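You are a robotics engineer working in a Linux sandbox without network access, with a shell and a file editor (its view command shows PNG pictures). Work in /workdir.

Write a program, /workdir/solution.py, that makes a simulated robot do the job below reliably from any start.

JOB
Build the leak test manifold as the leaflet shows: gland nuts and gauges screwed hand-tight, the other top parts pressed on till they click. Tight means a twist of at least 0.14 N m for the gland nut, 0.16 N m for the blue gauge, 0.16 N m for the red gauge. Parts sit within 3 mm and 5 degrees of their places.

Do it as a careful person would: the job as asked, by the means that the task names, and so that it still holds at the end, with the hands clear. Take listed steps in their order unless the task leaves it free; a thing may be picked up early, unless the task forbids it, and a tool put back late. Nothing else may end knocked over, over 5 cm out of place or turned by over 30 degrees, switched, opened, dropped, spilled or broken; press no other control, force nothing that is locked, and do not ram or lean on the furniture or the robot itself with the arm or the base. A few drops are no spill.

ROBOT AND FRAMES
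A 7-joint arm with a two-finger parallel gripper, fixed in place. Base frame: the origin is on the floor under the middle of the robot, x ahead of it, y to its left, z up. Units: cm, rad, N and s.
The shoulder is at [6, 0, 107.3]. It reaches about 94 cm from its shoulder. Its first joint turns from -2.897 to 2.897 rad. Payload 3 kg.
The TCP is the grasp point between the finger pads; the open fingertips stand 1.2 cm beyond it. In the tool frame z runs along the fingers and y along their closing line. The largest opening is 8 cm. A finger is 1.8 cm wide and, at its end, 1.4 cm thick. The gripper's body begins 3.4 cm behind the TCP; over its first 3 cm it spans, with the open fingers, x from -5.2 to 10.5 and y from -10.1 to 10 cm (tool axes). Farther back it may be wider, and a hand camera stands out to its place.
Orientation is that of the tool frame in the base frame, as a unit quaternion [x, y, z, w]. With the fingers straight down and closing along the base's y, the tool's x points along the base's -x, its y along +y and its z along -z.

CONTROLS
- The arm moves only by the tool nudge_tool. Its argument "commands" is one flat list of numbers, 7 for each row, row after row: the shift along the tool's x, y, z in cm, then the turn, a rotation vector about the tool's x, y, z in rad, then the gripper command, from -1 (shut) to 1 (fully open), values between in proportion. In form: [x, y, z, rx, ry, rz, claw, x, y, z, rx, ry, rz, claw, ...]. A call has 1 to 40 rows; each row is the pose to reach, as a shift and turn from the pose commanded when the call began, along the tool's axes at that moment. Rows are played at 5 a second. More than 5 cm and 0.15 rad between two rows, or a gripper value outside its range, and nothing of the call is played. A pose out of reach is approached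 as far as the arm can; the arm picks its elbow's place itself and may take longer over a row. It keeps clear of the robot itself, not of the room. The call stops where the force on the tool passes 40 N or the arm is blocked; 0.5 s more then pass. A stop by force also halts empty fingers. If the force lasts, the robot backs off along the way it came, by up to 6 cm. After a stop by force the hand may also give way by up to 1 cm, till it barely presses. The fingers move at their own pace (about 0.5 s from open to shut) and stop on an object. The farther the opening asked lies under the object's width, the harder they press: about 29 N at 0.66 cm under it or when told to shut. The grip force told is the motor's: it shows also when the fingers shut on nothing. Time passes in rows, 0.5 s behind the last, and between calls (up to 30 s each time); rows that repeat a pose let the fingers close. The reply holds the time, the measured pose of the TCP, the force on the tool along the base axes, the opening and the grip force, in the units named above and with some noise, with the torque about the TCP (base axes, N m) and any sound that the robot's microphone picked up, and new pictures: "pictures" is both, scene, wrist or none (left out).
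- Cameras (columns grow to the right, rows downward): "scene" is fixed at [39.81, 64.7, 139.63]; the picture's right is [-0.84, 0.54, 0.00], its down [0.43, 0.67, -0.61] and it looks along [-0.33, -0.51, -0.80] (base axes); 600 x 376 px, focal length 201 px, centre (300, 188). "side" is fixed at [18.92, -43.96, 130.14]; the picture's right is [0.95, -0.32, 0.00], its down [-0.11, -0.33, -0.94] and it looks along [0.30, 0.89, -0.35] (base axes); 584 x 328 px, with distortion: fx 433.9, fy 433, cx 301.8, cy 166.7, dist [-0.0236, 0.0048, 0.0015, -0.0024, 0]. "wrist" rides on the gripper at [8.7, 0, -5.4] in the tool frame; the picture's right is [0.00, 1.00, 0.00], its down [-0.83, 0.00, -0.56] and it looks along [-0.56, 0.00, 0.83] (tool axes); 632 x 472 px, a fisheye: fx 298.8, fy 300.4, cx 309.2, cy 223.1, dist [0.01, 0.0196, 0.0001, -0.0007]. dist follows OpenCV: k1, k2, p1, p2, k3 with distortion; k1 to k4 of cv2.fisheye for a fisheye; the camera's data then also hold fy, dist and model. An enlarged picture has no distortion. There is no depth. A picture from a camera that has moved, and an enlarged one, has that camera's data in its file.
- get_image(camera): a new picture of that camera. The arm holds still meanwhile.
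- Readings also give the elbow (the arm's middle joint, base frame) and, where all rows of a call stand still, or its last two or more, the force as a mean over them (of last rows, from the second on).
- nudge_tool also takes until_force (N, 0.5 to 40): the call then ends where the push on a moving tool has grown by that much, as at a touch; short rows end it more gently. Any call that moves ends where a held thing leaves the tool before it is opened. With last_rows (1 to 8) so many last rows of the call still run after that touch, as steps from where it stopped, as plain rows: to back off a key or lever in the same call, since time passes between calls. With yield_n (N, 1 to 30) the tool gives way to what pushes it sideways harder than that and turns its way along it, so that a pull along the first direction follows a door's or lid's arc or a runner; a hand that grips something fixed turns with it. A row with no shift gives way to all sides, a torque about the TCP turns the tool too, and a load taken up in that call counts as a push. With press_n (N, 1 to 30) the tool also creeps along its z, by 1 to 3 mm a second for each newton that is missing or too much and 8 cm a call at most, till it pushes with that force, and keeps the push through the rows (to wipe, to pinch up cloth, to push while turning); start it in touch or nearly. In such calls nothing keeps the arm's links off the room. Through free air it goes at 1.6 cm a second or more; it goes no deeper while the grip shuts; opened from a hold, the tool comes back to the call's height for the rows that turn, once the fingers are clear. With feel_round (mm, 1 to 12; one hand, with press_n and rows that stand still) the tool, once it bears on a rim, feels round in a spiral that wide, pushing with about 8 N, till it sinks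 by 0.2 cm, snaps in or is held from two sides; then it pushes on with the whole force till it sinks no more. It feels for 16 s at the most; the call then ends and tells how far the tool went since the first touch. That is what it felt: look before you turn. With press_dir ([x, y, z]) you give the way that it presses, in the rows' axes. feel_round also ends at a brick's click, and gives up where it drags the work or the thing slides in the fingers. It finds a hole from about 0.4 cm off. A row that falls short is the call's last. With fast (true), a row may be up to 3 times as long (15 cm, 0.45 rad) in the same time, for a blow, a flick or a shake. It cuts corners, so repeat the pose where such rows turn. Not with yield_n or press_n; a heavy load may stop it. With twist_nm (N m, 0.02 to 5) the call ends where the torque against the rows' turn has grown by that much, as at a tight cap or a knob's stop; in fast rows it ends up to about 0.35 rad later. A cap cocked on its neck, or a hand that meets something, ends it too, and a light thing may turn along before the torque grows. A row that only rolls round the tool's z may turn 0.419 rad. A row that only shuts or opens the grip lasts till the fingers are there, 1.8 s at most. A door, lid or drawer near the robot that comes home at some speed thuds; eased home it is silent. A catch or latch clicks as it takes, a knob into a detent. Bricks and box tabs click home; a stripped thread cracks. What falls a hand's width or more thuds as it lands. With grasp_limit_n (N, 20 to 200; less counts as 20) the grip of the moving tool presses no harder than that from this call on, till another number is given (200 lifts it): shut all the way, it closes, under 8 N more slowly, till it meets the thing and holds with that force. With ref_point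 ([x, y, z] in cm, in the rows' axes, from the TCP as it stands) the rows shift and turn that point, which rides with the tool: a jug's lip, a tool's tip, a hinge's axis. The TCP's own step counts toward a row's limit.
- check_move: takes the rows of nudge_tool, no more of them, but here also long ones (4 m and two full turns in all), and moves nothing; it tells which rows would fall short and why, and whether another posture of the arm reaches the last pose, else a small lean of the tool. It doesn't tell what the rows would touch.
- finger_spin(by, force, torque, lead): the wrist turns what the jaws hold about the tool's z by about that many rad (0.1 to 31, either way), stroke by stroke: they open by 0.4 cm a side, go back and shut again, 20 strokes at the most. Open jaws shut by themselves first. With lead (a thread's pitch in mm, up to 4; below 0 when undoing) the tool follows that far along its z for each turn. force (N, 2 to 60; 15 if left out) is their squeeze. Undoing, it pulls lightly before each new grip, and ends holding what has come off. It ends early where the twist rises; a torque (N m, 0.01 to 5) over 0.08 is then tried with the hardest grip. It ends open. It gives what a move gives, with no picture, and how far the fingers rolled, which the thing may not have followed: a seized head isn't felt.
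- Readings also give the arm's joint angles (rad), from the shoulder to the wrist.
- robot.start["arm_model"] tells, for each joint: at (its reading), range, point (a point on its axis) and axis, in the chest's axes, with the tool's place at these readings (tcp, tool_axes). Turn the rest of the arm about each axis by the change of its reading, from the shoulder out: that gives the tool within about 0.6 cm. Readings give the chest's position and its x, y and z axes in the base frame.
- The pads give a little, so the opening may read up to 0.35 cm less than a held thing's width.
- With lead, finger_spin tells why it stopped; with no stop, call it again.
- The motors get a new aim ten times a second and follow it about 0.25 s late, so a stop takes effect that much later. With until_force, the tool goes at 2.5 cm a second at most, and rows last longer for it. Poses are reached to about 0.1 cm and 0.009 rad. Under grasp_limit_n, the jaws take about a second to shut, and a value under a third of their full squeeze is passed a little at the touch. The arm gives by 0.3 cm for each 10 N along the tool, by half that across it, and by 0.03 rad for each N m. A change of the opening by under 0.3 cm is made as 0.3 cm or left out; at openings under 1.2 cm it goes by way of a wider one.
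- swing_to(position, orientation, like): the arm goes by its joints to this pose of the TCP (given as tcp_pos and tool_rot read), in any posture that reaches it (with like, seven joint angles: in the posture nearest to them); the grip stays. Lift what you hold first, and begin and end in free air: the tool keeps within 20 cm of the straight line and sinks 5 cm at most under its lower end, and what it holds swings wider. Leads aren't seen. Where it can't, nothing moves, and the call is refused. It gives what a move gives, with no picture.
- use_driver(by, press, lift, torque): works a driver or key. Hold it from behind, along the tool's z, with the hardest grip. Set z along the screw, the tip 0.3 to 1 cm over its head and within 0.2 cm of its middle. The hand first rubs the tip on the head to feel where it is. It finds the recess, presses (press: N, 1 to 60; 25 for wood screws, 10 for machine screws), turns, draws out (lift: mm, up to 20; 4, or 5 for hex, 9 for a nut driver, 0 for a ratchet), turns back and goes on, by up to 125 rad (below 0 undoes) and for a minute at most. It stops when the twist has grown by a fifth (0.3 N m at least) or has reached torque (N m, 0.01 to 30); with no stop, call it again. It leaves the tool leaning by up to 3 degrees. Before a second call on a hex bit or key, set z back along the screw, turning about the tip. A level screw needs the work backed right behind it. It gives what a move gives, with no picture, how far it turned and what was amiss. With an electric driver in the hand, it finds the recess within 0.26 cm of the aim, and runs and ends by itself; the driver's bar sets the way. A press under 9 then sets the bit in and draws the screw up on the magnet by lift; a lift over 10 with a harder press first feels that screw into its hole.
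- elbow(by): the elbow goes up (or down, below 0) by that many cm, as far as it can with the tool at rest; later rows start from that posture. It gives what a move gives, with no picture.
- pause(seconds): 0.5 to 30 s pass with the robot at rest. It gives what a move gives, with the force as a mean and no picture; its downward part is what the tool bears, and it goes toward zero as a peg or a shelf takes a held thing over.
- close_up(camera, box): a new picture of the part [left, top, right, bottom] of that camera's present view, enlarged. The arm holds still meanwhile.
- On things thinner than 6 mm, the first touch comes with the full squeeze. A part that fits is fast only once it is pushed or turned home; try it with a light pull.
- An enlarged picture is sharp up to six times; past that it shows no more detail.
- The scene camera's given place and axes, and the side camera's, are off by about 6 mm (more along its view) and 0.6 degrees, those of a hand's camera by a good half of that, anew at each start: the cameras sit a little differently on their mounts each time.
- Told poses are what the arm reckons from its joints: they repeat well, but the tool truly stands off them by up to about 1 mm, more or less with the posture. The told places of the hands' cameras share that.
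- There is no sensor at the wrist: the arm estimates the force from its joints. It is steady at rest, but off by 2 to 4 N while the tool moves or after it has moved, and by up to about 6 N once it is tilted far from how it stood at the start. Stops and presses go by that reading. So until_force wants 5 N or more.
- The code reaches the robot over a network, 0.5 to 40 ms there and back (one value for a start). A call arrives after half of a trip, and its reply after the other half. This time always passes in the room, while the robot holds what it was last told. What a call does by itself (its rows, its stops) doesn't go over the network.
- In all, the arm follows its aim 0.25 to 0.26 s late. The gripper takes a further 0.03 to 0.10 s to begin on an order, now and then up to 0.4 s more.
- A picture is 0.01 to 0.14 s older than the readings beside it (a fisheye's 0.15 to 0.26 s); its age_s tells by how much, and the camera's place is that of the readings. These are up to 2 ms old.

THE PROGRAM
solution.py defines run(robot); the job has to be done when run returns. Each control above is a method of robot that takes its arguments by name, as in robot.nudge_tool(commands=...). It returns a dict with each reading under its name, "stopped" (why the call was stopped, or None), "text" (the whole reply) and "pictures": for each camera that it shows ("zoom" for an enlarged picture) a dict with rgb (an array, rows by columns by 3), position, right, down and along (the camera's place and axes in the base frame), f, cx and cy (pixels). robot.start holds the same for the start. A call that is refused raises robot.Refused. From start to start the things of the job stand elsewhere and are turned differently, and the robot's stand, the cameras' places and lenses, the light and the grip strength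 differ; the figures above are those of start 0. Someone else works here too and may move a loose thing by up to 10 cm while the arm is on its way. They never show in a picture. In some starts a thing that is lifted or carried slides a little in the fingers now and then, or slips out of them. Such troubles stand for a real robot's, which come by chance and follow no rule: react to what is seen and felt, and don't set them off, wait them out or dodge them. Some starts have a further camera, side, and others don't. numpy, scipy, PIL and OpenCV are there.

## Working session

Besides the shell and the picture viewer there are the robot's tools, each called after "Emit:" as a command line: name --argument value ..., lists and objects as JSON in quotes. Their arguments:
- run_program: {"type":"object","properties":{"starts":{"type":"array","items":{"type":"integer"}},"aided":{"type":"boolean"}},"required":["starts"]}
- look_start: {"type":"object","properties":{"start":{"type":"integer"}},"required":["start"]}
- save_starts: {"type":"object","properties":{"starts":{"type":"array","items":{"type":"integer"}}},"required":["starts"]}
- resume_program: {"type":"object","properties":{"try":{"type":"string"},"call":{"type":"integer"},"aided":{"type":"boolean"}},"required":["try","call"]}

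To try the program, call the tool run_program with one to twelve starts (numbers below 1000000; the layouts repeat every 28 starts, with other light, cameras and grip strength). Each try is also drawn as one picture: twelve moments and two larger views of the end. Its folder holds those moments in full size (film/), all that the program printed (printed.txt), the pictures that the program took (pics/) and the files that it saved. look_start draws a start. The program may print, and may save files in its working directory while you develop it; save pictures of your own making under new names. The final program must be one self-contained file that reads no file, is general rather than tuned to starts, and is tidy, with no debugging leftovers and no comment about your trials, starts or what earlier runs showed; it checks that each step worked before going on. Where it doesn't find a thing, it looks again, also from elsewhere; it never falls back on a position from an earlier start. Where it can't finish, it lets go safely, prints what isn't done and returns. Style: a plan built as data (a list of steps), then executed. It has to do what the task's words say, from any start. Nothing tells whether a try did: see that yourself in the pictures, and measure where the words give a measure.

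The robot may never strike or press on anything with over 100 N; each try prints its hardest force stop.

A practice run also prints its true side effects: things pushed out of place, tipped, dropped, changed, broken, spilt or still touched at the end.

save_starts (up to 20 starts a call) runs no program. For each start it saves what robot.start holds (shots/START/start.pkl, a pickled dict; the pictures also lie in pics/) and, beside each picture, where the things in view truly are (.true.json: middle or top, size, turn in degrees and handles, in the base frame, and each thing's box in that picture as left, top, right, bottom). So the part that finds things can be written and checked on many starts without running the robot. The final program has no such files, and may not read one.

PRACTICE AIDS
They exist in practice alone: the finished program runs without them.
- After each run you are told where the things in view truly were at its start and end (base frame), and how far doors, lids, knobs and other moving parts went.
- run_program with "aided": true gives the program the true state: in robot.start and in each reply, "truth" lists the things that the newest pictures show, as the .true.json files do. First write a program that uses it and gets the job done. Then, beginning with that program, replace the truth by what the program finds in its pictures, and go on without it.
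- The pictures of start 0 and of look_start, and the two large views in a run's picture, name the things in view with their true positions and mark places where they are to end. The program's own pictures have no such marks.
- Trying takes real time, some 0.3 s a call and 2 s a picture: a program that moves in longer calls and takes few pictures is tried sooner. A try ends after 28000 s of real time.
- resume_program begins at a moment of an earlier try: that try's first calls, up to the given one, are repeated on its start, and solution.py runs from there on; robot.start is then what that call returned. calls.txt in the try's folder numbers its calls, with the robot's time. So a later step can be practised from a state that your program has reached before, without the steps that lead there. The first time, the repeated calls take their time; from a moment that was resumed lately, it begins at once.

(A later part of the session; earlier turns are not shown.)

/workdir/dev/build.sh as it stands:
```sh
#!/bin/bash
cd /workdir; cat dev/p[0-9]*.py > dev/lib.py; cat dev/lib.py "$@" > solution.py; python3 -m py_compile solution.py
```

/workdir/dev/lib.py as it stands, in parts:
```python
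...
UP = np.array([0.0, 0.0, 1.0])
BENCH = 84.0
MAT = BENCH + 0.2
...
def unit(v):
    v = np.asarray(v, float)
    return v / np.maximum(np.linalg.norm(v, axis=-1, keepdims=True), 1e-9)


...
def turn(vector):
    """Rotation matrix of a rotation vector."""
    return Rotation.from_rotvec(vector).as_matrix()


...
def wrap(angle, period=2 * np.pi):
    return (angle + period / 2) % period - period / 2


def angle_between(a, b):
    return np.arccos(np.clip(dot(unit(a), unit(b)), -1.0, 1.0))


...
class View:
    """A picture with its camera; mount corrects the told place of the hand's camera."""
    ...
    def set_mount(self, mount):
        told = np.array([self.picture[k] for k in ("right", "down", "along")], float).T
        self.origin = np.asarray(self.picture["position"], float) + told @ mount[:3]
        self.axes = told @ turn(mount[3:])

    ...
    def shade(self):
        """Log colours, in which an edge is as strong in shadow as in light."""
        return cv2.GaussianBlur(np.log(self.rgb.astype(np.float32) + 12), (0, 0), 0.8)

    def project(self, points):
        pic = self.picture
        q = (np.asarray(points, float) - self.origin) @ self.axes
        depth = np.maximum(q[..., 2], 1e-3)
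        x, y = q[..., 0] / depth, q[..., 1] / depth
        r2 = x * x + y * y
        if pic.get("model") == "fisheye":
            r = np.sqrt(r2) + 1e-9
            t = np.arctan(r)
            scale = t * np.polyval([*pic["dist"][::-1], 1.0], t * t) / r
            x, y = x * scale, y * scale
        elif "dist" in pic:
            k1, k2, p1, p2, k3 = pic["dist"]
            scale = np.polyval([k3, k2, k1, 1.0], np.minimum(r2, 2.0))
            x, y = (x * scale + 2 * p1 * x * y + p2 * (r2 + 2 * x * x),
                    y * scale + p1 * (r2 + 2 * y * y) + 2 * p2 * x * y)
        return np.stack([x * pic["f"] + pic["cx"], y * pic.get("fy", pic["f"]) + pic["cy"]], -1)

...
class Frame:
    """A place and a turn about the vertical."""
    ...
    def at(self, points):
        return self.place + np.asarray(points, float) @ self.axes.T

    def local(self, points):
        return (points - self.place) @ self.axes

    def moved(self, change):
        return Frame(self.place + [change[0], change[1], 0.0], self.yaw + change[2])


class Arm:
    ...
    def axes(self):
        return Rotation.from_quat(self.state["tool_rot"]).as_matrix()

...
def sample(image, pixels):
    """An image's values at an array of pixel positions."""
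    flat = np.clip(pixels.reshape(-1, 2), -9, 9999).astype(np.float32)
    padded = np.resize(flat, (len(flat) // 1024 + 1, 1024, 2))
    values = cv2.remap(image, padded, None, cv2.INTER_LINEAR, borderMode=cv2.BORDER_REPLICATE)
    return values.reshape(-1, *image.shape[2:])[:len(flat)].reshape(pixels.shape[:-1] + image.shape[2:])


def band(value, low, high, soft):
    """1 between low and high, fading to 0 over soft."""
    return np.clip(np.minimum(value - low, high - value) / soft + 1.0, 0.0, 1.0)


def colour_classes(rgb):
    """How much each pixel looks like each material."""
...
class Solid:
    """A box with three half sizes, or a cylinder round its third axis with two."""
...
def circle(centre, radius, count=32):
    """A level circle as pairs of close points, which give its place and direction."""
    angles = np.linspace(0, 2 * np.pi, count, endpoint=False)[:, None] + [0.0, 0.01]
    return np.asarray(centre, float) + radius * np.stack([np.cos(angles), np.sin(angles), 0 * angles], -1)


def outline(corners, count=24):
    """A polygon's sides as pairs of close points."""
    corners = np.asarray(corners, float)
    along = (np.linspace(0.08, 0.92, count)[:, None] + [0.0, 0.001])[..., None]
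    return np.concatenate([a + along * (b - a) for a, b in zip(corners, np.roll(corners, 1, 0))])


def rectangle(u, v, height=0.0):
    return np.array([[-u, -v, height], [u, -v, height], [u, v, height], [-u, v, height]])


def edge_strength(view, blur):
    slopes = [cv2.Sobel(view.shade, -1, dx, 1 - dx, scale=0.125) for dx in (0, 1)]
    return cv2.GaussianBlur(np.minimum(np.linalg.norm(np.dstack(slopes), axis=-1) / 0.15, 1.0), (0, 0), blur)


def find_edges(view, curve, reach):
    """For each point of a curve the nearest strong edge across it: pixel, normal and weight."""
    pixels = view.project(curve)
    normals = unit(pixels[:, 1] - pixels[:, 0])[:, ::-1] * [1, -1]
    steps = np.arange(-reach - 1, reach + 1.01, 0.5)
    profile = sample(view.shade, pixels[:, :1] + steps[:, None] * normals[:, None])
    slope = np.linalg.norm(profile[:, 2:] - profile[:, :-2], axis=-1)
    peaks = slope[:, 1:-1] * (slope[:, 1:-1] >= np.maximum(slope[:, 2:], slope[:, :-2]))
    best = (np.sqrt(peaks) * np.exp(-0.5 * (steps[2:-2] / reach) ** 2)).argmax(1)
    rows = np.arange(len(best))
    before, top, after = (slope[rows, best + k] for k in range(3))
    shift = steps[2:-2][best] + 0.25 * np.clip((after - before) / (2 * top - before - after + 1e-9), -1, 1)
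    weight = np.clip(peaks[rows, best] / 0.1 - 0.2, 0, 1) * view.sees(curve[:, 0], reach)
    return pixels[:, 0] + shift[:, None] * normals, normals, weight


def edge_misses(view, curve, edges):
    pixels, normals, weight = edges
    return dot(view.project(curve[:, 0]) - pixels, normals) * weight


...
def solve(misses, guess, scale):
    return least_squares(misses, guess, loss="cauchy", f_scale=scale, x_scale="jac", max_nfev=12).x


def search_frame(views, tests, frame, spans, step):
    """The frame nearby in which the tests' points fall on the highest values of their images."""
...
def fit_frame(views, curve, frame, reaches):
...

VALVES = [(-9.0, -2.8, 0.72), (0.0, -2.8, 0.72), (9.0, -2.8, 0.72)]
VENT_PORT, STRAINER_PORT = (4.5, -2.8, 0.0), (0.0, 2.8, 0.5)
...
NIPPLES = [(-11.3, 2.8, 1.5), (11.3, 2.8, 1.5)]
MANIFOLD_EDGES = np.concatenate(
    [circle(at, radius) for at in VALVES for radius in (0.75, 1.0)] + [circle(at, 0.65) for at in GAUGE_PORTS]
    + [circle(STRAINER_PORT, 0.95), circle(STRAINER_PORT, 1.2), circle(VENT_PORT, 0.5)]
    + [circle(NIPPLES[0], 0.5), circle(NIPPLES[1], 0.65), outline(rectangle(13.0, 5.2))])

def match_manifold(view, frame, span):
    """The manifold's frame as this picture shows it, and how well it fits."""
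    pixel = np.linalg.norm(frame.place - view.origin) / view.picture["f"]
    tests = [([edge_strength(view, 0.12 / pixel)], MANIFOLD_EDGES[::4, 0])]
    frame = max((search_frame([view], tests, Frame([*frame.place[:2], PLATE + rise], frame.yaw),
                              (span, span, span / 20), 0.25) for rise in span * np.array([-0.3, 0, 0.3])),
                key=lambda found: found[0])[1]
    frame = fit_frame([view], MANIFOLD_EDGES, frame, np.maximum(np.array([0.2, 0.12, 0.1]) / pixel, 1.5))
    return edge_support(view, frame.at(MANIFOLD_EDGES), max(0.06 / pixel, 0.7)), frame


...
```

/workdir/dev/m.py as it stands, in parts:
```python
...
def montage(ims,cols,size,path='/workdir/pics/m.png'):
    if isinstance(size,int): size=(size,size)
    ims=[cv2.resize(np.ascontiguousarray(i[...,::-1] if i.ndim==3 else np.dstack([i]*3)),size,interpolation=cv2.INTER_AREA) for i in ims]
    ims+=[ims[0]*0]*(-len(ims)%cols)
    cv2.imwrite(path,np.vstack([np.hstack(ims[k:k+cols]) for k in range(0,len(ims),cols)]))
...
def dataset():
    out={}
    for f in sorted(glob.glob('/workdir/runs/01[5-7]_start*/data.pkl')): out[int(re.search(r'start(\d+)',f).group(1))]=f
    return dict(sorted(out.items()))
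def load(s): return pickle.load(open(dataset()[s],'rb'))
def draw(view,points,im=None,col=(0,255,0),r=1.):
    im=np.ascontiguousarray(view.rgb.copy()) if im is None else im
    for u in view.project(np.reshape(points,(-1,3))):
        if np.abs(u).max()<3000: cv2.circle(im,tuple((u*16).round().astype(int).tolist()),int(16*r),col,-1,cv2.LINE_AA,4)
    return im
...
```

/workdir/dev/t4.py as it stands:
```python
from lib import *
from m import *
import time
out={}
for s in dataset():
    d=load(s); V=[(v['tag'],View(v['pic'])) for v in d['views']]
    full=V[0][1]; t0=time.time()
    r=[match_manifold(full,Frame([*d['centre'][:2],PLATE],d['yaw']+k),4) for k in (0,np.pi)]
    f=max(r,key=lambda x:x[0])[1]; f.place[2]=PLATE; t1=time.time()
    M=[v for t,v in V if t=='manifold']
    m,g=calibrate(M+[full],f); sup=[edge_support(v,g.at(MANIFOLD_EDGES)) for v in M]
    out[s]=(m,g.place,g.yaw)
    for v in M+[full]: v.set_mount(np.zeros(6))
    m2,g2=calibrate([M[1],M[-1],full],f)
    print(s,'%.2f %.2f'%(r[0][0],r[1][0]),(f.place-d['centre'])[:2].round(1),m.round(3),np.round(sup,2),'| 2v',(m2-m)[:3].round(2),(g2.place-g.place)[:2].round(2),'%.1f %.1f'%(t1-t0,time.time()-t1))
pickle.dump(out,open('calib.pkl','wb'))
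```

View /workdir/pics/m.png

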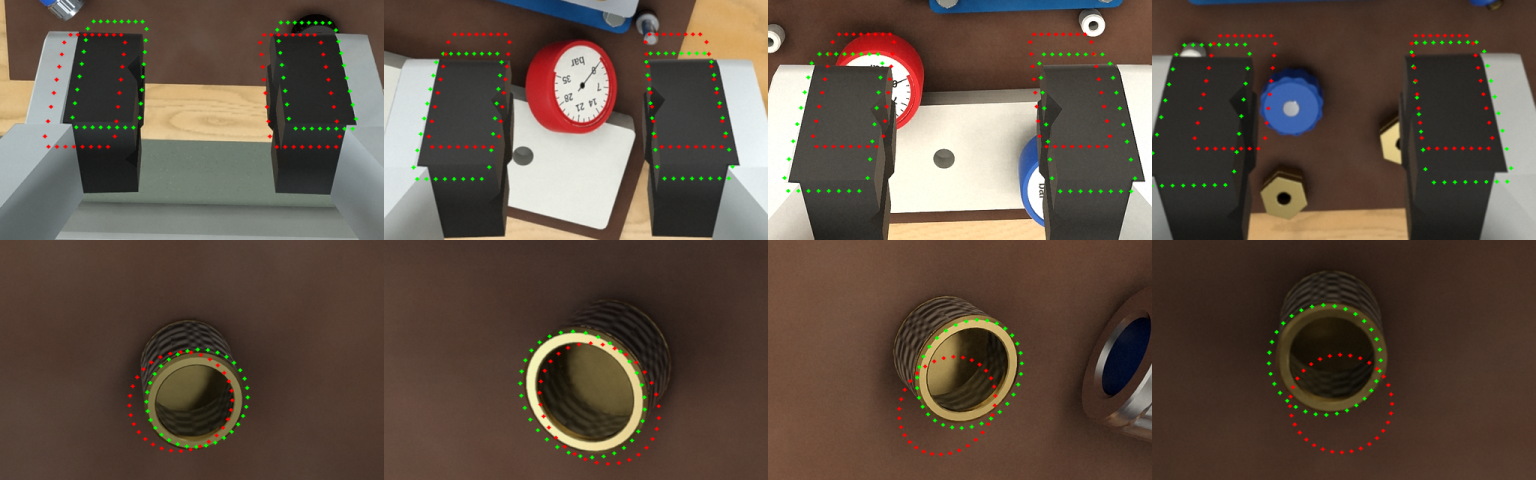

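```bash
cd /workdir/dev
python3 - <<'E'
s=open('p0_geometry.py').read()
s=s.replace('''        """Log colours, in which an edge is as strong in shadow as in light."""
        return cv2.GaussianBlur(np.log(self.rgb.astype(np.float32) + 12), (0, 0), 0.8)''','''        return cv2.GaussianBlur(self.rgb.astype(np.float32) + 12, (0, 0), 0.8)''')
open('p0_geometry.py','w').write(s)
s=open('p4_fit.py').read()
s=s.replace("cv2.Sobel(view.shade,","cv2.Sobel(np.log(view.shade),")
s=s.replace("slope = np.linalg.norm(profile[:, 2:] - profile[:, :-2], axis=-1)","slope = np.linalg.norm((profile[:, 2:] - profile[:, :-2]) / profile.mean(1, keepdims=True), axis=-1)")
s=s.replace("0.72), (0.0, -2.8, 0.72), (9.0, -2.8, 0.72)","0.75), (0.0, -2.8, 0.75), (9.0, -2.8, 0.75)").replace("(0.75, 1.0)","(0.78, 1.03)").replace("circle(STRAINER_PORT, 0.95)","circle(STRAINER_PORT, 0.99)").replace("circle(NIPPLES[0], 0.5), circle(NIPPLES[1], 0.65), outline(rectangle(13.0, 5.2))","circle(NIPPLES[0], 0.53), circle(NIPPLES[1], 0.67), outline(rectangle(13.07, 5.2))")
s+='''

RACK = (3.0, 10.0, 2.0)
LEAFLET = (22.2, 14.0, 26.2)


def paper(view):
    """How much each pixel looks white, less how much it looks like bench or mat."""
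    classes = colour_classes(view.rgb)
    return (classes["plain"] * band(view.rgb.max(-1), 120, 255, 50) - classes["wood"] - classes["mat"]).astype(np.float32)


def find_white(views, corners, inside, outside, frame, spans):
    """The frame of a white flat thing with these corners, and how well it fits."""
    images = [paper(view) for view in views]
    tests = [(images, inside), ([-image for image in images], outside)]
    frame = search_frame(views, tests, frame, spans, 1.5)[1]
    score, frame = search_frame(views, tests, frame, (1.6, 1.6, 0.1), 0.4)
    return score, fit_frame(views, outline(corners), frame, (4, 3, 2))


def find_rack(views, manifold):
    u, v, height = RACK
    return find_white(views, rectangle(u, v, height), outline(rectangle(u - 0.8, v - 0.8, height), 6)[:, 0],
                      outline(rectangle(u + 1.8, v + 1.8, height), 6)[:, 0],
                      Frame([*manifold.at([28, -3, 0])[:2], MAT], manifold.yaw), (10, 12, 0.6))


def find_leaflet(views, manifold):
    half, run, rise = LEAFLET

    def sheet(margin):
        side, foot = half + margin, -margin / np.hypot(run, rise)
        return np.array([[side, run, rise], [-side, run, rise], [-side, foot * run, foot * rise], [side, foot * run, foot * rise]])

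    return find_white(views, sheet(0), outline(sheet(-1.0), 12)[:, 0], outline(sheet(2.0), 12)[:, 0],
                      Frame([*manifold.at([0, 22, 0])[:2], BENCH], manifold.yaw), (15, 12, 0.6))
'''
open('p4_fit.py','w').write(s)
E
./build.sh; python3 t4.py >/dev/null; cat > t7.py <<'E'
from lib import *
from m import *
import time
C=pickle.load(open('calib.pkl','rb')); ims=[]; dims=[]; out={}
for s in dataset():
    d=load(s); m,p,yaw=C[s]; f=Frame(p,yaw); V=[View(v['pic'],m) for v in d['views'] if v['tag']=='full']; t0=time.time()
    a,r=find_rack(V,f); b,l=find_leaflet(V,f); out[s]=(r.place,r.yaw,l.place,l.yaw)
    print(s,'rack %.2f'%a,f.local(r.place)[:2].round(1),'%.2f'%(r.yaw-yaw),'leaf %.2f'%b,f.local(l.place)[:2].round(1),'%.2f'%(l.yaw-yaw),'%.1fs'%(time.time()-t0))
    def cur(x):
        h,ru,ri=x[9:]; return np.concatenate([r.moved(x[:3]).at(outline(rectangle(*x[6:9]))),l.moved(x[3:6]).at(outline([[h,ru,ri],[-h,ru,ri],[-h,0,0],[h,0,0]]))])
    x=np.r_[np.zeros(6),RACK,LEAFLET]; x0=x.copy()
    for reach in (6,4,3,2):
        E=[find_edges(v,cur(x),reach) for v in V]; x=solve(lambda x:np.concatenate([edge_misses(v,cur(x),e) for v,e in zip(V,E)]+[.1*(x-x0)]),x,1)
    dims.append(x[6:])
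    if len(ims)<9: ims.append(draw(V[0],cur(x0)[:,0],r=1.5)[:320])
print(np.median(dims,0).round(2),np.std(dims,0).round(2)); pickle.dump(out,open('fixtures.pkl','wb'))
montage(ims,3,(474,240))
E
rm -f ../pics/m.png; python3 t7.py
```

```text
0 rack 1.28 [23.4 -1.8] 0.01 leaf 0.66 [ 2.8 16.7] -0.13 0.4s
1 rack 1.29 [23.9 -2. ] 0.00 leaf 0.74 [ 0.4 16.6] -0.03 0.4s
2 rack 1.74 [23.8 -2.9] -0.00 leaf 0.85 [-7.6 13.9] -0.05 0.4s
4 rack 1.91 [23.9 -2.1] -0.00 leaf 0.75 [-5.8 15.3] -0.06 0.4s
5 rack 1.86 [23.8 -2.2] -0.01 leaf 0.75 [ 6.7 12.9] 0.02 0.4s
6 rack 2.00 [23.9 -2.9] -0.00 leaf 0.71 [ 1.6 14.3] 0.04 0.4s
7 rack 1.33 [23.9 -2.9] -0.00 leaf 0.70 [ 3.2 16.7] -0.00 0.4s
8 rack 1.61 [24. -3.] -0.01 leaf 0.68 [-12.1  15. ] 0.06 0.4s
9 rack 1.87 [23.9 -1.2] -0.00 leaf 0.67 [-11.8  14. ] -0.05 0.4s
11 rack 1.02 [24.  -2.8] 0.00 leaf 0.67 [ 2.  13.9] 0.09 0.4s
12 rack 1.80 [23.6 -2.9] -0.01 leaf 0.66 [-9.3 15.1] -0.07 0.4s
14 rack 1.65 [23.7 -1.2] 0.00 leaf 0.69 [ 3.6 17.1] -0.04 0.4s
17 rack 1.34 [23.5 -2.6] -0.03 leaf 0.77 [ 7.  15.3] 0.01 0.4s
18 rack 1.52 [23.8 -2. ] 0.00 leaf 0.85 [-9.  14.6] -0.09 0.4s
20 rack 1.36 [24.  -1.9] 0.00 leaf 0.75 [-2.8 15.3] 0.15 0.4s
22 rack 0.93 [24.  -1.2] -0.00 leaf 0.64 [-9.1 15.3] -0.00 0.4s
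26 rack 0.90 [24. -3.] 0.00 leaf 0.73 [ 9.5 15.9] 0.07 0.4s
[ 3.53 10.53  1.6  22.06 13.95 26.04] [0.49 0.22 0.07 0.27 1.26 1.76]
```

View /workdir/pics/m.png

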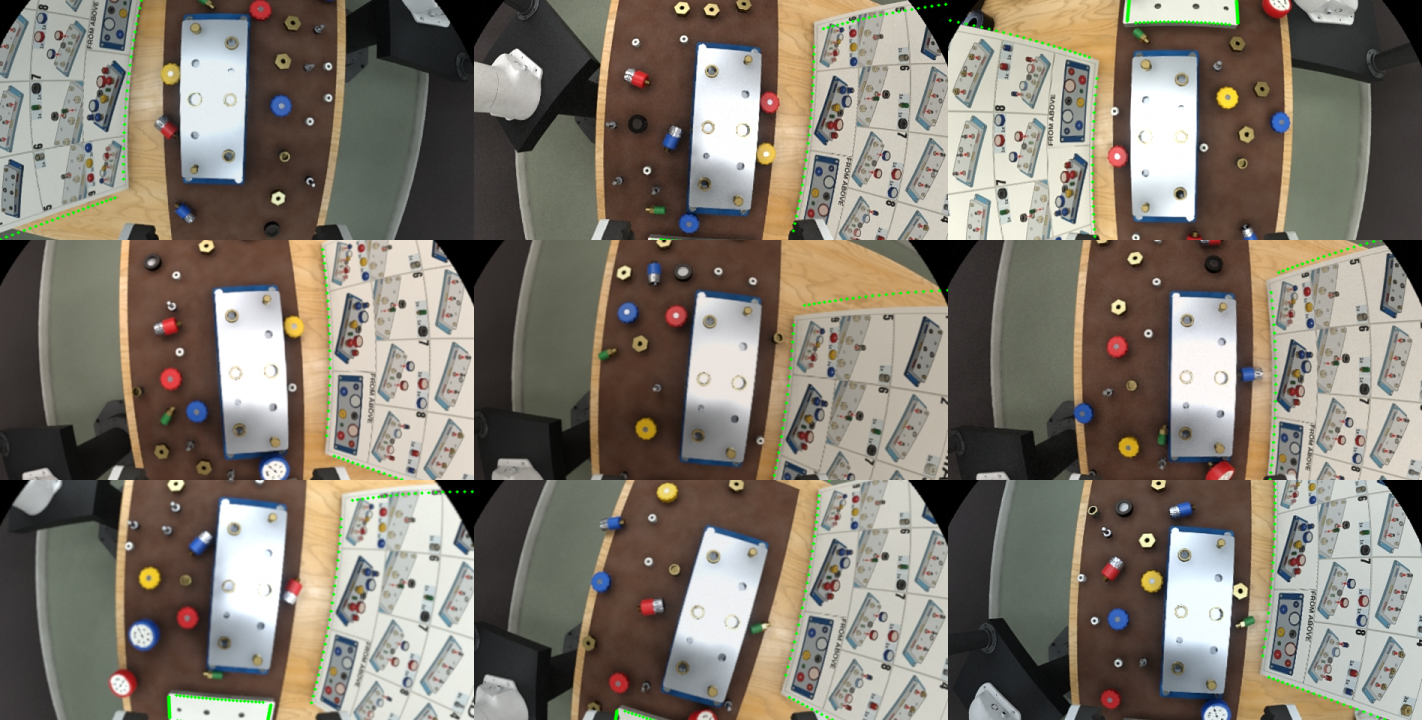

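```bash
cd /workdir/dev && cat > t8.py <<'E'
from lib import *
from m import *
C=pickle.load(open('calib.pkl','rb')); F=pickle.load(open('fixtures.pkl','rb')); ims=[]
def sheet(half,lean,length,margin=0):
    return (rectangle(half+margin,length/2+margin)+[0,length/2,0])@turn([np.pi/2-lean,0,0]).T
for s in dataset():
    d=load(s); m,p,yaw=C[s]; f=Frame(p,yaw); V=[View(v['pic'],m) for v in d['views'] if v['tag']=='full']
    l=Frame(*F[s][2:]); im=[paper(v) for v in V]; neg=[-i for i in im]
    best=max((search_frame(V,[(im,outline(sheet(h,le,L,-.7),16)[:,0]),(neg,outline(sheet(h,le,L,.9),16)[:,0])],l,(4,2,.06),.6)+(h,le,L) for h in np.arange(18,27,1) for le in np.arange(.2,.8,.07) for L in (h*1.36,)),key=lambda b:b[0])
    l=best[1]; x=np.r_[0,0,0,best[2:]]; x0=x.copy(); cur=lambda x:l.moved(x[:3]).at(outline(sheet(*x[3:])))
    for reach in (6,4,3,2):
        E=[find_edges(v,cur(x),reach) for v in V]; x=solve(lambda x:np.concatenate([edge_misses(v,cur(x),e) for v,e in zip(V,E)]+[.1*(x-x0)]),x,1)
    print(s,'%.2f'%best[0],f.local(l.moved(x).place)[:2].round(1),x[3:].round(2),end=' | ')
    if len(ims)<6: ims.append(draw(V[0],cur(x)[:,0],r=1.5)[:320])
montage(ims,3,(395,200))
E
rm -f ../pics/m.png; python3 t8.py
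```

```text
0 0.70 [ 3.3 16.2] [21.11  0.53 27.96] | 1 0.85 [-2.7 16.6] [20.97  0.48 28.58] | 2 0.86 [-3.4 13.7] [17.85  0.49 24.45] | 4 0.85 [-2.  15.2] [18.36  0.49 25.69] | 5 0.93 [ 7.9 12.9] [20.53  0.49 27.93] | 6 0.84 [ 1.7 13.5] [21.08  0.51 28.93] | 7 0.89 [ 0.6 16.7] [21.08  0.5  27.34] | 8 0.75 [-8.3 15.2] [18.42  0.49 24.19] | 9 0.75 [-6.8 13.7] [17.16  0.5  25.93] | 11 0.83 [ 2.8 13.9] [21.05  0.5  28.66] | 12 0.74 [-5.  14.8] [17.91  0.49 24.52] | 14 0.84 [ 3.9 16.6] [21.16  0.53 27.52] | 17 0.97 [ 6.7 14. ] [21.05  0.5  28.32] | 18 0.89 [-5.6 14.3] [18.76  0.49 25.67] | 20 0.83 [-0.1 15.7] [21.03  0.51 28.43] | 22 0.81 [-7.9 15.3] [20.99  0.49 27.87] | 26 0.86 [ 5.8 15.6] [18.5   0.49 24.37] | 
```

View /workdir/pics/m.png

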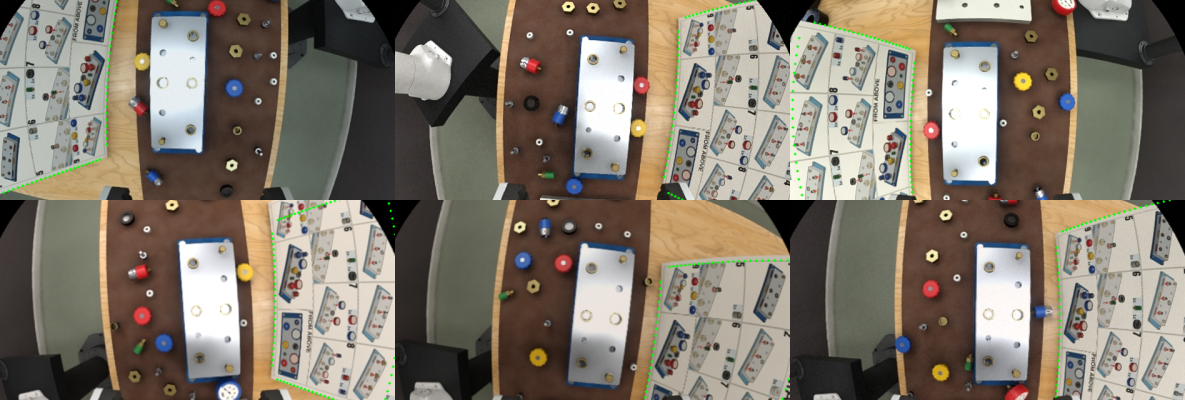

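```bash
cd /workdir/dev && python3 - <<'E'
s=open('p4_fit.py').read()
i=s.index('RACK = ')
s=s[:i]+'''RACK = (3.5, 10.5, 1.6)
LEAFLET = (21.0, 29.7)
LEAFLET_LEAN = turn([np.pi / 2 - 0.49, 0.0, 0.0])


def whiteness(view):
    """How much each pixel looks white, less how much it looks like bench or mat."""
    classes = colour_classes(view.rgb)
    white = classes["plain"] * band(view.rgb.max(-1), 120, 255, 50)
    return (white - classes["wood"] - classes["mat"]).astype(np.float32)


def find_white(views, border, frame, spans):
    """How well and where a white flat thing fits; border(margin) is its outline, grown by the margin."""
    images = [whiteness(view) for view in views]
    tests = [(images, border(-0.8)[::2, 0]), ([-image for image in images], border(1.5)[::2, 0])]
    frame = search_frame(views, tests, frame, spans, 1.2)[1]
    score, frame = search_frame(views, tests, frame, (1.6, 1.6, 0.1), 0.4)
    return score, fit_frame(views, border(0.0), frame, (4, 3, 2))


def find_rack(views, manifold):
    return find_white(views, lambda margin: outline(rectangle(RACK[0] + margin, RACK[1] + margin, RACK[2])),
                      Frame([*manifold.at([26, 0, 0])[:2], MAT], manifold.yaw), (8, 10, 0.4))


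def find_leaflet(views, manifold):
    def foot(margin):
        sides = outline(rectangle(LEAFLET[0] + margin, 3.0 + margin) + [0, 3.0, 0])
        return sides[sides[:, 0, 1] < 5.9 + margin] @ LEAFLET_LEAN.T

    return find_white(views, foot, Frame([*manifold.at([0, 20, 0])[:2], BENCH], manifold.yaw), (16, 11, 0.4))
'''
open('p4_fit.py','w').write(s)
E
./build.sh; cat > t7.py <<'E'
from lib import *
from m import *
C=pickle.load(open('calib.pkl','rb')); out={}
for s in dataset():
    d=load(s); m,p,yaw=C[s]; f=Frame(p,yaw); V=[View(v['pic'],m) for v in d['views'] if v['tag']=='full']
    a,r=find_rack(V,f); b,l=find_leaflet(V,f); out[s]=(r.place,r.yaw,l.place,l.yaw)
    print(s,'%.2f'%a,f.local(r.place)[:2].round(1),'%.2f'%b,f.local(l.place)[:2].round(1),'%.2f'%(l.yaw-yaw),end=' | ')
pickle.dump(out,open('fixtures.pkl','wb'))
E
python3 t7.py; echo
python3 - <<'E'
from lib import *
from m import *
# side profiles of lying parts, rectified on the plane through their axis
C=pickle.load(open('calib.pkl','rb')); ims=[]
want=[(8,'valve spindle'),(5,'valve spindle'),(8,'blue gauge'),(17,'blue gauge'),(11,'safety vent'),(20,'safety vent'),(7,'red coupler'),(9,'blue coupler')]
for s,n in want:
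    d=load(s); c=[v for v in d['views'] if v['tag']=='close' and v['of']['name']==n]; c.sort(key=lambda v:-v['of']['tilt']); v=View(c[0]['pic'],C[s][0]); t=c[0]['of']
    z=unit(t['centre']-v.origin); x=unit(np.cross(z,v.axes[:,1])); y=np.cross(z,x); g=np.linspace(-3,3,380); P=t['centre']+g[None,:,None]*x*-1+g[:,None,None]*y*-1
    im=sample(v.rgb,v.project(P)).copy(); ims.append(im)
montage(ims,4,380)
E
```

```text
0 1.27 [24.4 -2.7] 1.33 [ 4.2 16.1] -0.09 | 1 1.25 [23.7 -1.4] 1.29 [-3.5 16.9] -0.06 | 2 1.72 [23.7 -2.4] 1.56 [-6.5 13.8] -0.06 | 4 1.91 [24.5 -2.5] 1.33 [-4.4 15.3] -0.06 | 5 1.84 [24.4 -2.6] 1.68 [ 7.4 12.8] 0.02 | 6 1.96 [24.4 -2.5] 1.43 [ 1.8 13.5] 0.05 | 7 1.35 [24.5 -2.5] 1.52 [ 0.6 16.6] 0.00 | 8 1.56 [24.5 -2.5] 1.33 [-10.8  15. ] 0.05 | 9 1.84 [24.4 -2.5] 1.16 [-10.3  13.9] -0.04 | 11 1.01 [24.5 -2.4] 1.50 [ 2.7 13.8] 0.09 | 12 1.77 [24.4 -2.5] 1.19 [-8.1 15. ] -0.08 | 14 1.69 [23.6 -1.6] 1.57 [ 4.1 16.4] 0.01 | 17 1.34 [24.1 -3. ] 1.65 [ 6.5 14. ] -0.02 | 18 1.58 [24.5 -2.5] 1.59 [-7.8 14.4] -0.10 | 20 1.37 [23.8 -2.4] 1.78 [-0.1 15.5] 0.15 | 22 0.85 [24.6 -1.5] 1.40 [-7.9 15.3] -0.00 | 26 0.89 [23.6 -3.5] 1.45 [ 8.4 15.7] 0.08 | 
```

View /workdir/pics/m.png

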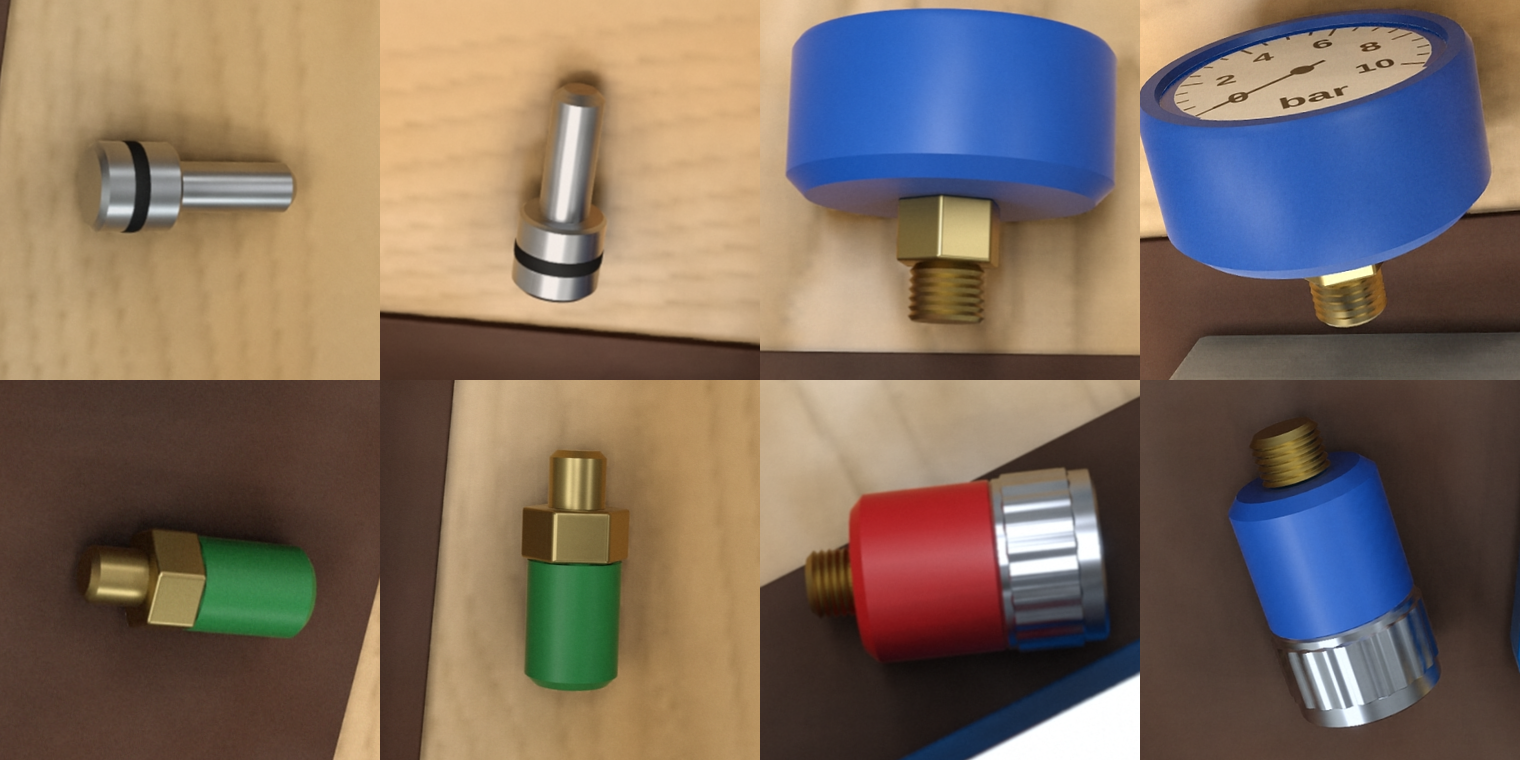

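```bash
cd /workdir/dev && python3 - <<'E'
s=open('p4_fit.py').read()
a=s.index('    tests = [(images, border(-0.8)'); b=s.index('    return score, fit_frame(views, border(0.0)')
s=s[:a]+'''    for step, spans in ((1.2, spans), (0.4, (1.6, 1.6, 0.1)), (0.15, (0.9, 0.9, 0.02))):
        tests = [(images, border(-0.2 - step / 2)[::2, 0]), ([-image for image in images], border(0.3 + step)[::2, 0])]
        score, frame = search_frame(views, tests, frame, spans, step)
'''+s[b:].replace("(4, 3, 2))","(2, 2))")
open('p4_fit.py','w').write(s)
s=open('p0_geometry.py').read()
s=s.replace('''    def project(self, points):''','''    def pixel(self, point):
        """The size of a pixel at this point."""
        return max((point - self.origin) @ self.axes[:, 2], 1.0) / self.picture["f"]

    def shrunk(self, factor):
        size = np.maximum(np.round(np.array(self.rgb.shape[1::-1]) * min(factor, 1.0)), 2).astype(int)
        kx, ky = size / self.rgb.shape[1::-1]
        pic = self.picture
        return View(dict(pic, rgb=cv2.resize(self.rgb, tuple(size), interpolation=cv2.INTER_AREA),
                         f=pic["f"] * kx, fy=pic.get("fy", pic["f"]) * ky,
                         cx=(pic["cx"] + 0.5) * kx - 0.5, cy=(pic["cy"] + 0.5) * ky - 0.5), self.mount)

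    def slide(self, point, pixel, ways):
        """The point moved along two ways till it is seen at this pixel."""
        for _ in range(4):
            seen = self.project(point + np.vstack([np.zeros(3), 0.01 * ways]))
            point = point + np.linalg.lstsq((seen[1:] - seen[0]).T / 0.01, pixel - seen[0], rcond=None)[0] @ ways
        return point

    def project(self, points):''')
s=s.replace("        self.origin = np.asarray","        self.mount = mount\n        self.origin = np.asarray")
s=s.replace("BENCH = 84.0","LEVEL = np.eye(3)[:2]\nBENCH = 84.0")
open('p0_geometry.py','w').write(s)
s=open('p4_fit.py').read()
s=s.replace('pixel = np.linalg.norm(frame.place - view.origin) / view.picture["f"]','pixel = view.pixel(frame.place)')
open('p4_fit.py','w').write(s)
E
cat > p5_parts.py <<'E'


class Kind:
    """A part's shape: its outline from the middle of its foot to the middle of its top.

    Each entry is (radius, height, material of the piece that ends there); hexagonal pieces have "hex" added.
    """

    def __init__(self, name, key, entries, tilts=(0, 90, 180)):
        self.name, self.key, self.tilts = name, key, np.radians(tilts)
        self.profile = np.array([(0.0, 0.0)] + [entry[:2] for entry in entries])
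        self.materials = [entry[2] for entry in entries]
        hexagonal = np.array([len(entry) > 3 for entry in entries])
        self.hexagonal = np.r_[hexagonal, False] | np.r_[False, hexagonal]
        self.radius, self.height = self.profile.max(0)
        self.size = np.hypot(self.radius, self.height / 2)
        angles = np.linspace(0, 2 * np.pi, 36, endpoint=False)[:, None] + np.pi / 36 + [0.0, 0.01]
        radii = self.profile[:, :1, None] / np.where(self.hexagonal[:, None, None], np.cos(wrap(angles, np.pi / 3)), 1)
        heights = self.profile[:, 1:, None] - self.height / 2 + 0 * radii
        self.rims = np.stack([radii * np.cos(angles), radii * np.sin(angles), heights], -1)

    def rest_height(self, tilt):
        """How high the middle is when the part rests with this tilt."""
        radii, heights = self.profile.T
        return np.max(radii * abs(np.sin(tilt)) - (heights - self.height / 2) * np.cos(tilt))


def gauge(colour):
    return Kind(colour + " gauge", colour, [
        (0.6, 0, "brass"), (0.6, 0.9, "brass side"), (0.7, 0.9, "brass"), (0.7, 1.9, "brass side"), (2.3, 1.9, colour),
        (2.6, 2.2, colour), (2.6, 4.25, colour), (2.5, 4.36, colour), (2.22, 4.36, colour), (2.2, 4.2, colour),
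        (0, 4.2, "white")], (0, 46, 90, 180))


def coupler(colour, radius):
    return Kind(colour + " coupler", colour, [
        (radius - 0.55, 0, "hole"), (radius, 0, "steel side"), (radius, 1.6, "steel side"), (radius - 0.04, 1.6, "steel side"),
        (radius - 0.04, 3.65, colour), (radius - 0.3, 3.9, colour), (0.53, 3.9, colour), (0.53, 4.6, "brass side"),
        (0, 4.6, "brass")], (0, 90))


def handwheel(colour):
    return Kind(colour + " handwheel", colour, [
        (0.42, 0, "hole"), (0.85, 0, colour), (0.85, 0.8, colour), (1.7, 0.8, colour), (1.7, 1.8, colour),
        (1.5, 1.98, colour), (0.47, 1.98, colour), (0, 2.0, "steel")], (0, 45, 90, 180))


SEAT = Kind("valve seat", "white", [
    (0.3, 0, "hole"), (0.7, 0, "white"), (0.7, 1.2, "white side"), (0.3, 1.2, "white"), (0, 1.2, "hole")], (0, 90))
SPINDLE = Kind("valve spindle", "steel", [
    (0.7, 0, "steel"), (0.7, 0.6, "steel side"), (0.7, 0.85, "black"), (0.7, 1.4, "steel side"), (0.39, 1.4, "steel"),
    (0.39, 3.3, "steel side"), (0.29, 3.4, "steel"), (0, 3.4, "steel")], (0, 90))
NUT = Kind("gland nut", "brass", [
    (0.9, 0, "hole"), (1.3, 0, "brass"), (1.3, 1.4, "brass side", "hex"), (0.45, 1.4, "brass"), (0, 1.4, "hole")])
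STRAINER = Kind("gauze strainer", "brass", [
    (0.9, 0, "brass"), (0.9, 2.05, "gauze"), (0.9, 2.2, "brass side"), (0.72, 2.2, "brass"), (0, 2.2, "hole")])
VENT = Kind("safety vent", "green", [
    (0.45, 0, "brass"), (0.45, 0.9, "brass side"), (0.75, 0.9, "brass side"), (0.75, 1.75, "brass side", "hex"),
    (0.73, 1.75, "brass side"), (0.73, 3.55, "green"), (0.58, 3.7, "green"), (0, 3.7, "green")])
RING = Kind("sight ring", "black", [
    (1.25, 0, "hole"), (1.62, 0, "black"), (1.62, 1.4, "black"), (0.95, 1.4, "black"), (0, 1.4, "glass")])
GAUGES = [gauge("blue"), gauge("red")]
COUPLERS = [coupler("blue", 1.2), coupler("red", 1.35)]
HANDWHEELS = [handwheel("blue"), handwheel("yellow"), handwheel("red")]
KINDS = [SEAT, SPINDLE, NUT, STRAINER, VENT, RING, *GAUGES, *COUPLERS, *HANDWHEELS]


class Part:
    """A part with its middle and its axes, of which the third runs from foot to top."""

    def __init__(self, kind, centre, axes, quality=0.0):
        self.kind, self.centre, self.axes, self.quality = kind, np.asarray(centre, float), axes, quality

    @property
    def tilt(self):
        return angle_between(self.axes[:, 2], UP)

    def at(self, points):
        return self.centre + points @ self.axes.T

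    def moved(self, shift, rotation=(0, 0, 0)):
        return Part(self.kind, self.centre + shift, turn(rotation) @ self.axes, self.quality)

    def carried(self, position, axes):
        """A part given in the tool frame, with the tool at this pose."""
        return Part(self.kind, position + axes @ self.centre, axes @ self.axes, self.quality)

    def in_tool(self, position, axes):
        return self.carried(-position @ axes, axes.T)

    def solids(self):
        kind = self.kind
        radii = np.linalg.norm(kind.rims[..., 0, :2], axis=-1).max(1)
        heights = kind.profile[:, 1] - kind.height / 2
        return [Solid(self.at(UP * (heights[k] + heights[k + 1]) / 2), self.axes,
                      (max(radii[k:k + 2]), abs(heights[k + 1] - heights[k]) / 2))
                for k in range(len(radii) - 1) if heights[k + 1] > heights[k] + 0.05]

    def paint(self, view, corner, shape):
        """A picture of which piece of the outline (from 1 on) is seen at each pixel."""
        rims = np.round((view.project(self.at(self.kind.rims[:, :, 0])) - corner) * 16).astype(np.int32)
        level = (view.origin - self.centre) @ self.axes[:, 2] + self.kind.height / 2
        below = self.kind.profile[:-1, 1] + self.kind.profile[1:, 1] < 2 * level
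        canvas = np.zeros(shape, np.uint8)
        for k in [*np.flatnonzero(below), *np.flatnonzero(~below)[::-1]]:
            cv2.fillConvexPoly(canvas, cv2.convexHull(rims[k:k + 2].reshape(-1, 2)), int(k) + 1, shift=4)
        return canvas
E
./build.sh; python3 t7.py | tr '|' '\n' | awk '{printf "%s %s %s %s; ", $1,$3,$4,$5}'; echo; cat > t9.py <<'E'
from lib import *
from m import *
from collections import defaultdict
C=pickle.load(open('calib.pkl','rb')); K={k.name:k for k in KINDS}; S=defaultdict(list); G=[]
def feat(rgb):
    l=np.log(rgb.astype('f4')+8); return np.stack([l[...,0]-l[...,1],l[...,2]-l[...,1],l.mean(-1)],-1)
for s in dataset():
    d=load(s); row=[]
    for v in d['views']:
        if v['tag']!='tile': continue
        V=View(v['pic'],C[s][0]).shrunk(.5); c=colour_classes(V.rgb); F=feat(V.rgb)
        if (c['wood']>.8).sum()>500: row.append(np.r_[np.median(F[c['mat']>.8],0),np.median(F[c['wood']>.8],0)])
    print(s,np.median(row,0).round(2),np.std(row,0).round(2))
E
python3 t9.py
```

```text
0 [24.4 -2.7] 1.06; 1 [24.5 -2.4] 1.20; 2 [24.5 -2.4] 1.22; 4 [24.5 -2.5] 1.25; 5 [24.4 -2.6] 1.47; 6 [24.4 -2.5] 1.34; 7 [24.5 -2.5] 1.49; 8 [24.5 -2.5] 1.08; 9 [24.4 -2.5] 1.00; 11 [24.5 -2.4] 1.33; 12 [24.4 -2.5] 0.97; 14 [24.5 -2.5] 1.51; 17 [24.1 -3. ]; 18 [24.5 -2.5] 1.23; 20 [24.5 -2.4] 1.63; 22 [24.6 -2.4] 1.15; 26 [24.5 -2.5] 1.22;    ; 
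0 [ 0.25 -0.16  4.15  0.15 -0.31  5.15] [0.01 0.01 0.16 0.01 0.03 0.1 ]
1 [ 0.31 -0.19  4.24  0.2  -0.33  5.13] [0.   0.01 0.12 0.01 0.03 0.09]
2 [ 0.28 -0.2   4.22  0.18 -0.34  5.17] [0.01 0.01 0.12 0.01 0.03 0.08]
4 [ 0.32 -0.19  4.2   0.21 -0.34  5.08] [0.01 0.01 0.22 0.03 0.04 0.17]
5 [ 0.33 -0.21  4.12  0.21 -0.35  5.  ] [0.01 0.01 0.17 0.02 0.04 0.14]
6 [ 0.32 -0.19  4.14  0.21 -0.33  5.02] [0.01 0.01 0.21 0.02 0.04 0.18]
7 [ 0.26 -0.16  4.38  0.16 -0.29  5.33] [0.01 0.01 0.1  0.01 0.02 0.09]
8 [ 0.28 -0.18  4.28  0.18 -0.31  5.09] [0.01 0.01 0.15 0.01 0.03 0.12]
9 [ 0.25 -0.14  4.18  0.15 -0.29  5.05] [0.01 0.01 0.23 0.02 0.04 0.16]
11 [ 0.31 -0.18  4.07  0.19 -0.32  5.04] [0.01 0.01 0.17 0.01 0.03 0.09]
12 [ 0.32 -0.23  4.38  0.21 -0.37  5.23] [0.01 0.01 0.18 0.03 0.03 0.12]
14 [ 0.32 -0.18  4.09  0.21 -0.33  5.1 ] [0.   0.01 0.15 0.01 0.02 0.1 ]
17 [ 0.3  -0.2   4.35  0.19 -0.33  5.28] [0.01 0.01 0.18 0.02 0.02 0.12]
18 [ 0.3  -0.2   4.22  0.19 -0.34  5.18] [0.01 0.01 0.17 0.01 0.03 0.12]
20 [ 0.3  -0.18  3.98  0.19 -0.32  5.02] [0.01 0.01 0.17 0.01 0.02 0.11]
22 [ 0.32 -0.2   4.2   0.21 -0.34  5.18] [0.   0.01 0.11 0.01 0.01 0.08]
26 [ 0.32 -0.21  4.02  0.21 -0.37  5.03] [0.   0.01 0.13 0.01 0.02 0.1 ]
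```

```bash
cd /workdir/dev && cat > p6_see.py <<'E'


MATERIALS = {}
GROUND = {"mat": (0.30, -0.19, 4.2), "wood": (0.19, -0.33, 5.13)}


def tones(rgb):
    """Redness, blueness and brightness of each pixel, with the light's cast and the exposure taken out."""
    logs = np.log(rgb.astype(np.float32) + 8)
    values = np.stack([logs[..., 0] - logs[..., 1], logs[..., 2] - logs[..., 1], logs.mean(-1)], -1)
    classes = colour_classes(rgb)
    casts = np.concatenate([values[classes[name] > 0.8] - usual for name, usual in GROUND.items()])
    return values - (np.median(casts, 0) if len(casts) > 0.02 * values[..., 0].size else 0.0)
E
./build.sh; cat > t9.py <<'E'
from lib import *
from m import *
from collections import defaultdict
C=pickle.load(open('calib.pkl','rb')); K={k.name:k for k in KINDS}; S=defaultdict(list)
for s in dataset():
    d=load(s)
    for v in d['views']:
        if v['tag']!='close' or v['of']['tilt']>2: continue
        t=v['of']; k=K[t['name']]; V=View(v['pic'],C[s][0]); V=V.shrunk(V.pixel(np.array(t['centre']))*20); F=tones(V.rgb)
        p=Part(k,t['centre'],turn(UP*np.radians(t['yaw']))); L=p.paint(V,0,F.shape[:2])
        names=np.array(['ground']+k.materials)[L]
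        for n in set(k.materials):
            mk=ndimage.binary_erosion(names==n)
            if mk.sum()>3: S[n].append(F[mk][np.random.randint(mk.sum(),size=30)])
        c=colour_classes(V.rgb)
        for n in GROUND:
            mk=(c[n]>.3)&(ndimage.distance_transform_edt(L==0)>4)
            if mk.sum()>300: S[n].append(F[mk][np.random.randint(mk.sum(),size=30)])
for n,x in S.items():
    x=np.concatenate(x); q=np.percentile(x,[10,50,90],axis=0); print(n,len(x)//30,q.T.round(2).tolist())
E
python3 t9.py
```

```text
glass 17 [[0.04, 0.09, 0.12], [-0.08, -0.06, -0.03], [3.74, 3.97, 4.1]]
black 20 [[0.06, 0.09, 0.3], [-0.19, -0.08, -0.05], [2.99, 3.46, 3.93]]
mat 211 [[0.27, 0.3, 0.33], [-0.22, -0.19, -0.17], [4.01, 4.2, 4.31]]
wood 105 [[0.13, 0.18, 0.22], [-0.4, -0.32, -0.24], [4.91, 5.09, 5.24]]
hole 115 [[0.01, 0.16, 0.35], [-0.54, -0.13, -0.05], [2.69, 3.4, 4.75]]
brass 65 [[0.02, 0.12, 0.25], [-0.48, -0.38, -0.16], [4.09, 4.95, 5.31]]
brass side 49 [[0.19, 0.38, 0.46], [-0.55, -0.44, -0.17], [3.35, 3.57, 4.35]]
steel side 49 [[-0.01, 0.1, 0.31], [-0.18, -0.04, 0.02], [3.59, 4.21, 4.99]]
steel 53 [[-0.02, -0.0, 0.13], [-0.08, -0.01, 0.02], [4.23, 4.89, 5.45]]
gauze 16 [[0.12, 0.18, 0.28], [-0.28, -0.17, -0.11], [3.48, 3.8, 4.1]]
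white 76 [[-0.02, 0.0, 0.03], [-0.07, -0.04, 0.01], [4.98, 5.4, 5.65]]
white side 50 [[0.03, 0.06, 0.25], [-0.16, -0.07, -0.05], [3.83, 4.56, 4.72]]
blue 19 [[-0.64, -0.4, -0.21], [0.41, 0.55, 0.71], [4.16, 4.73, 4.95]]
red 11 [[0.83, 1.24, 1.66], [-0.19, -0.0, 0.04], [3.89, 4.52, 4.83]]
```

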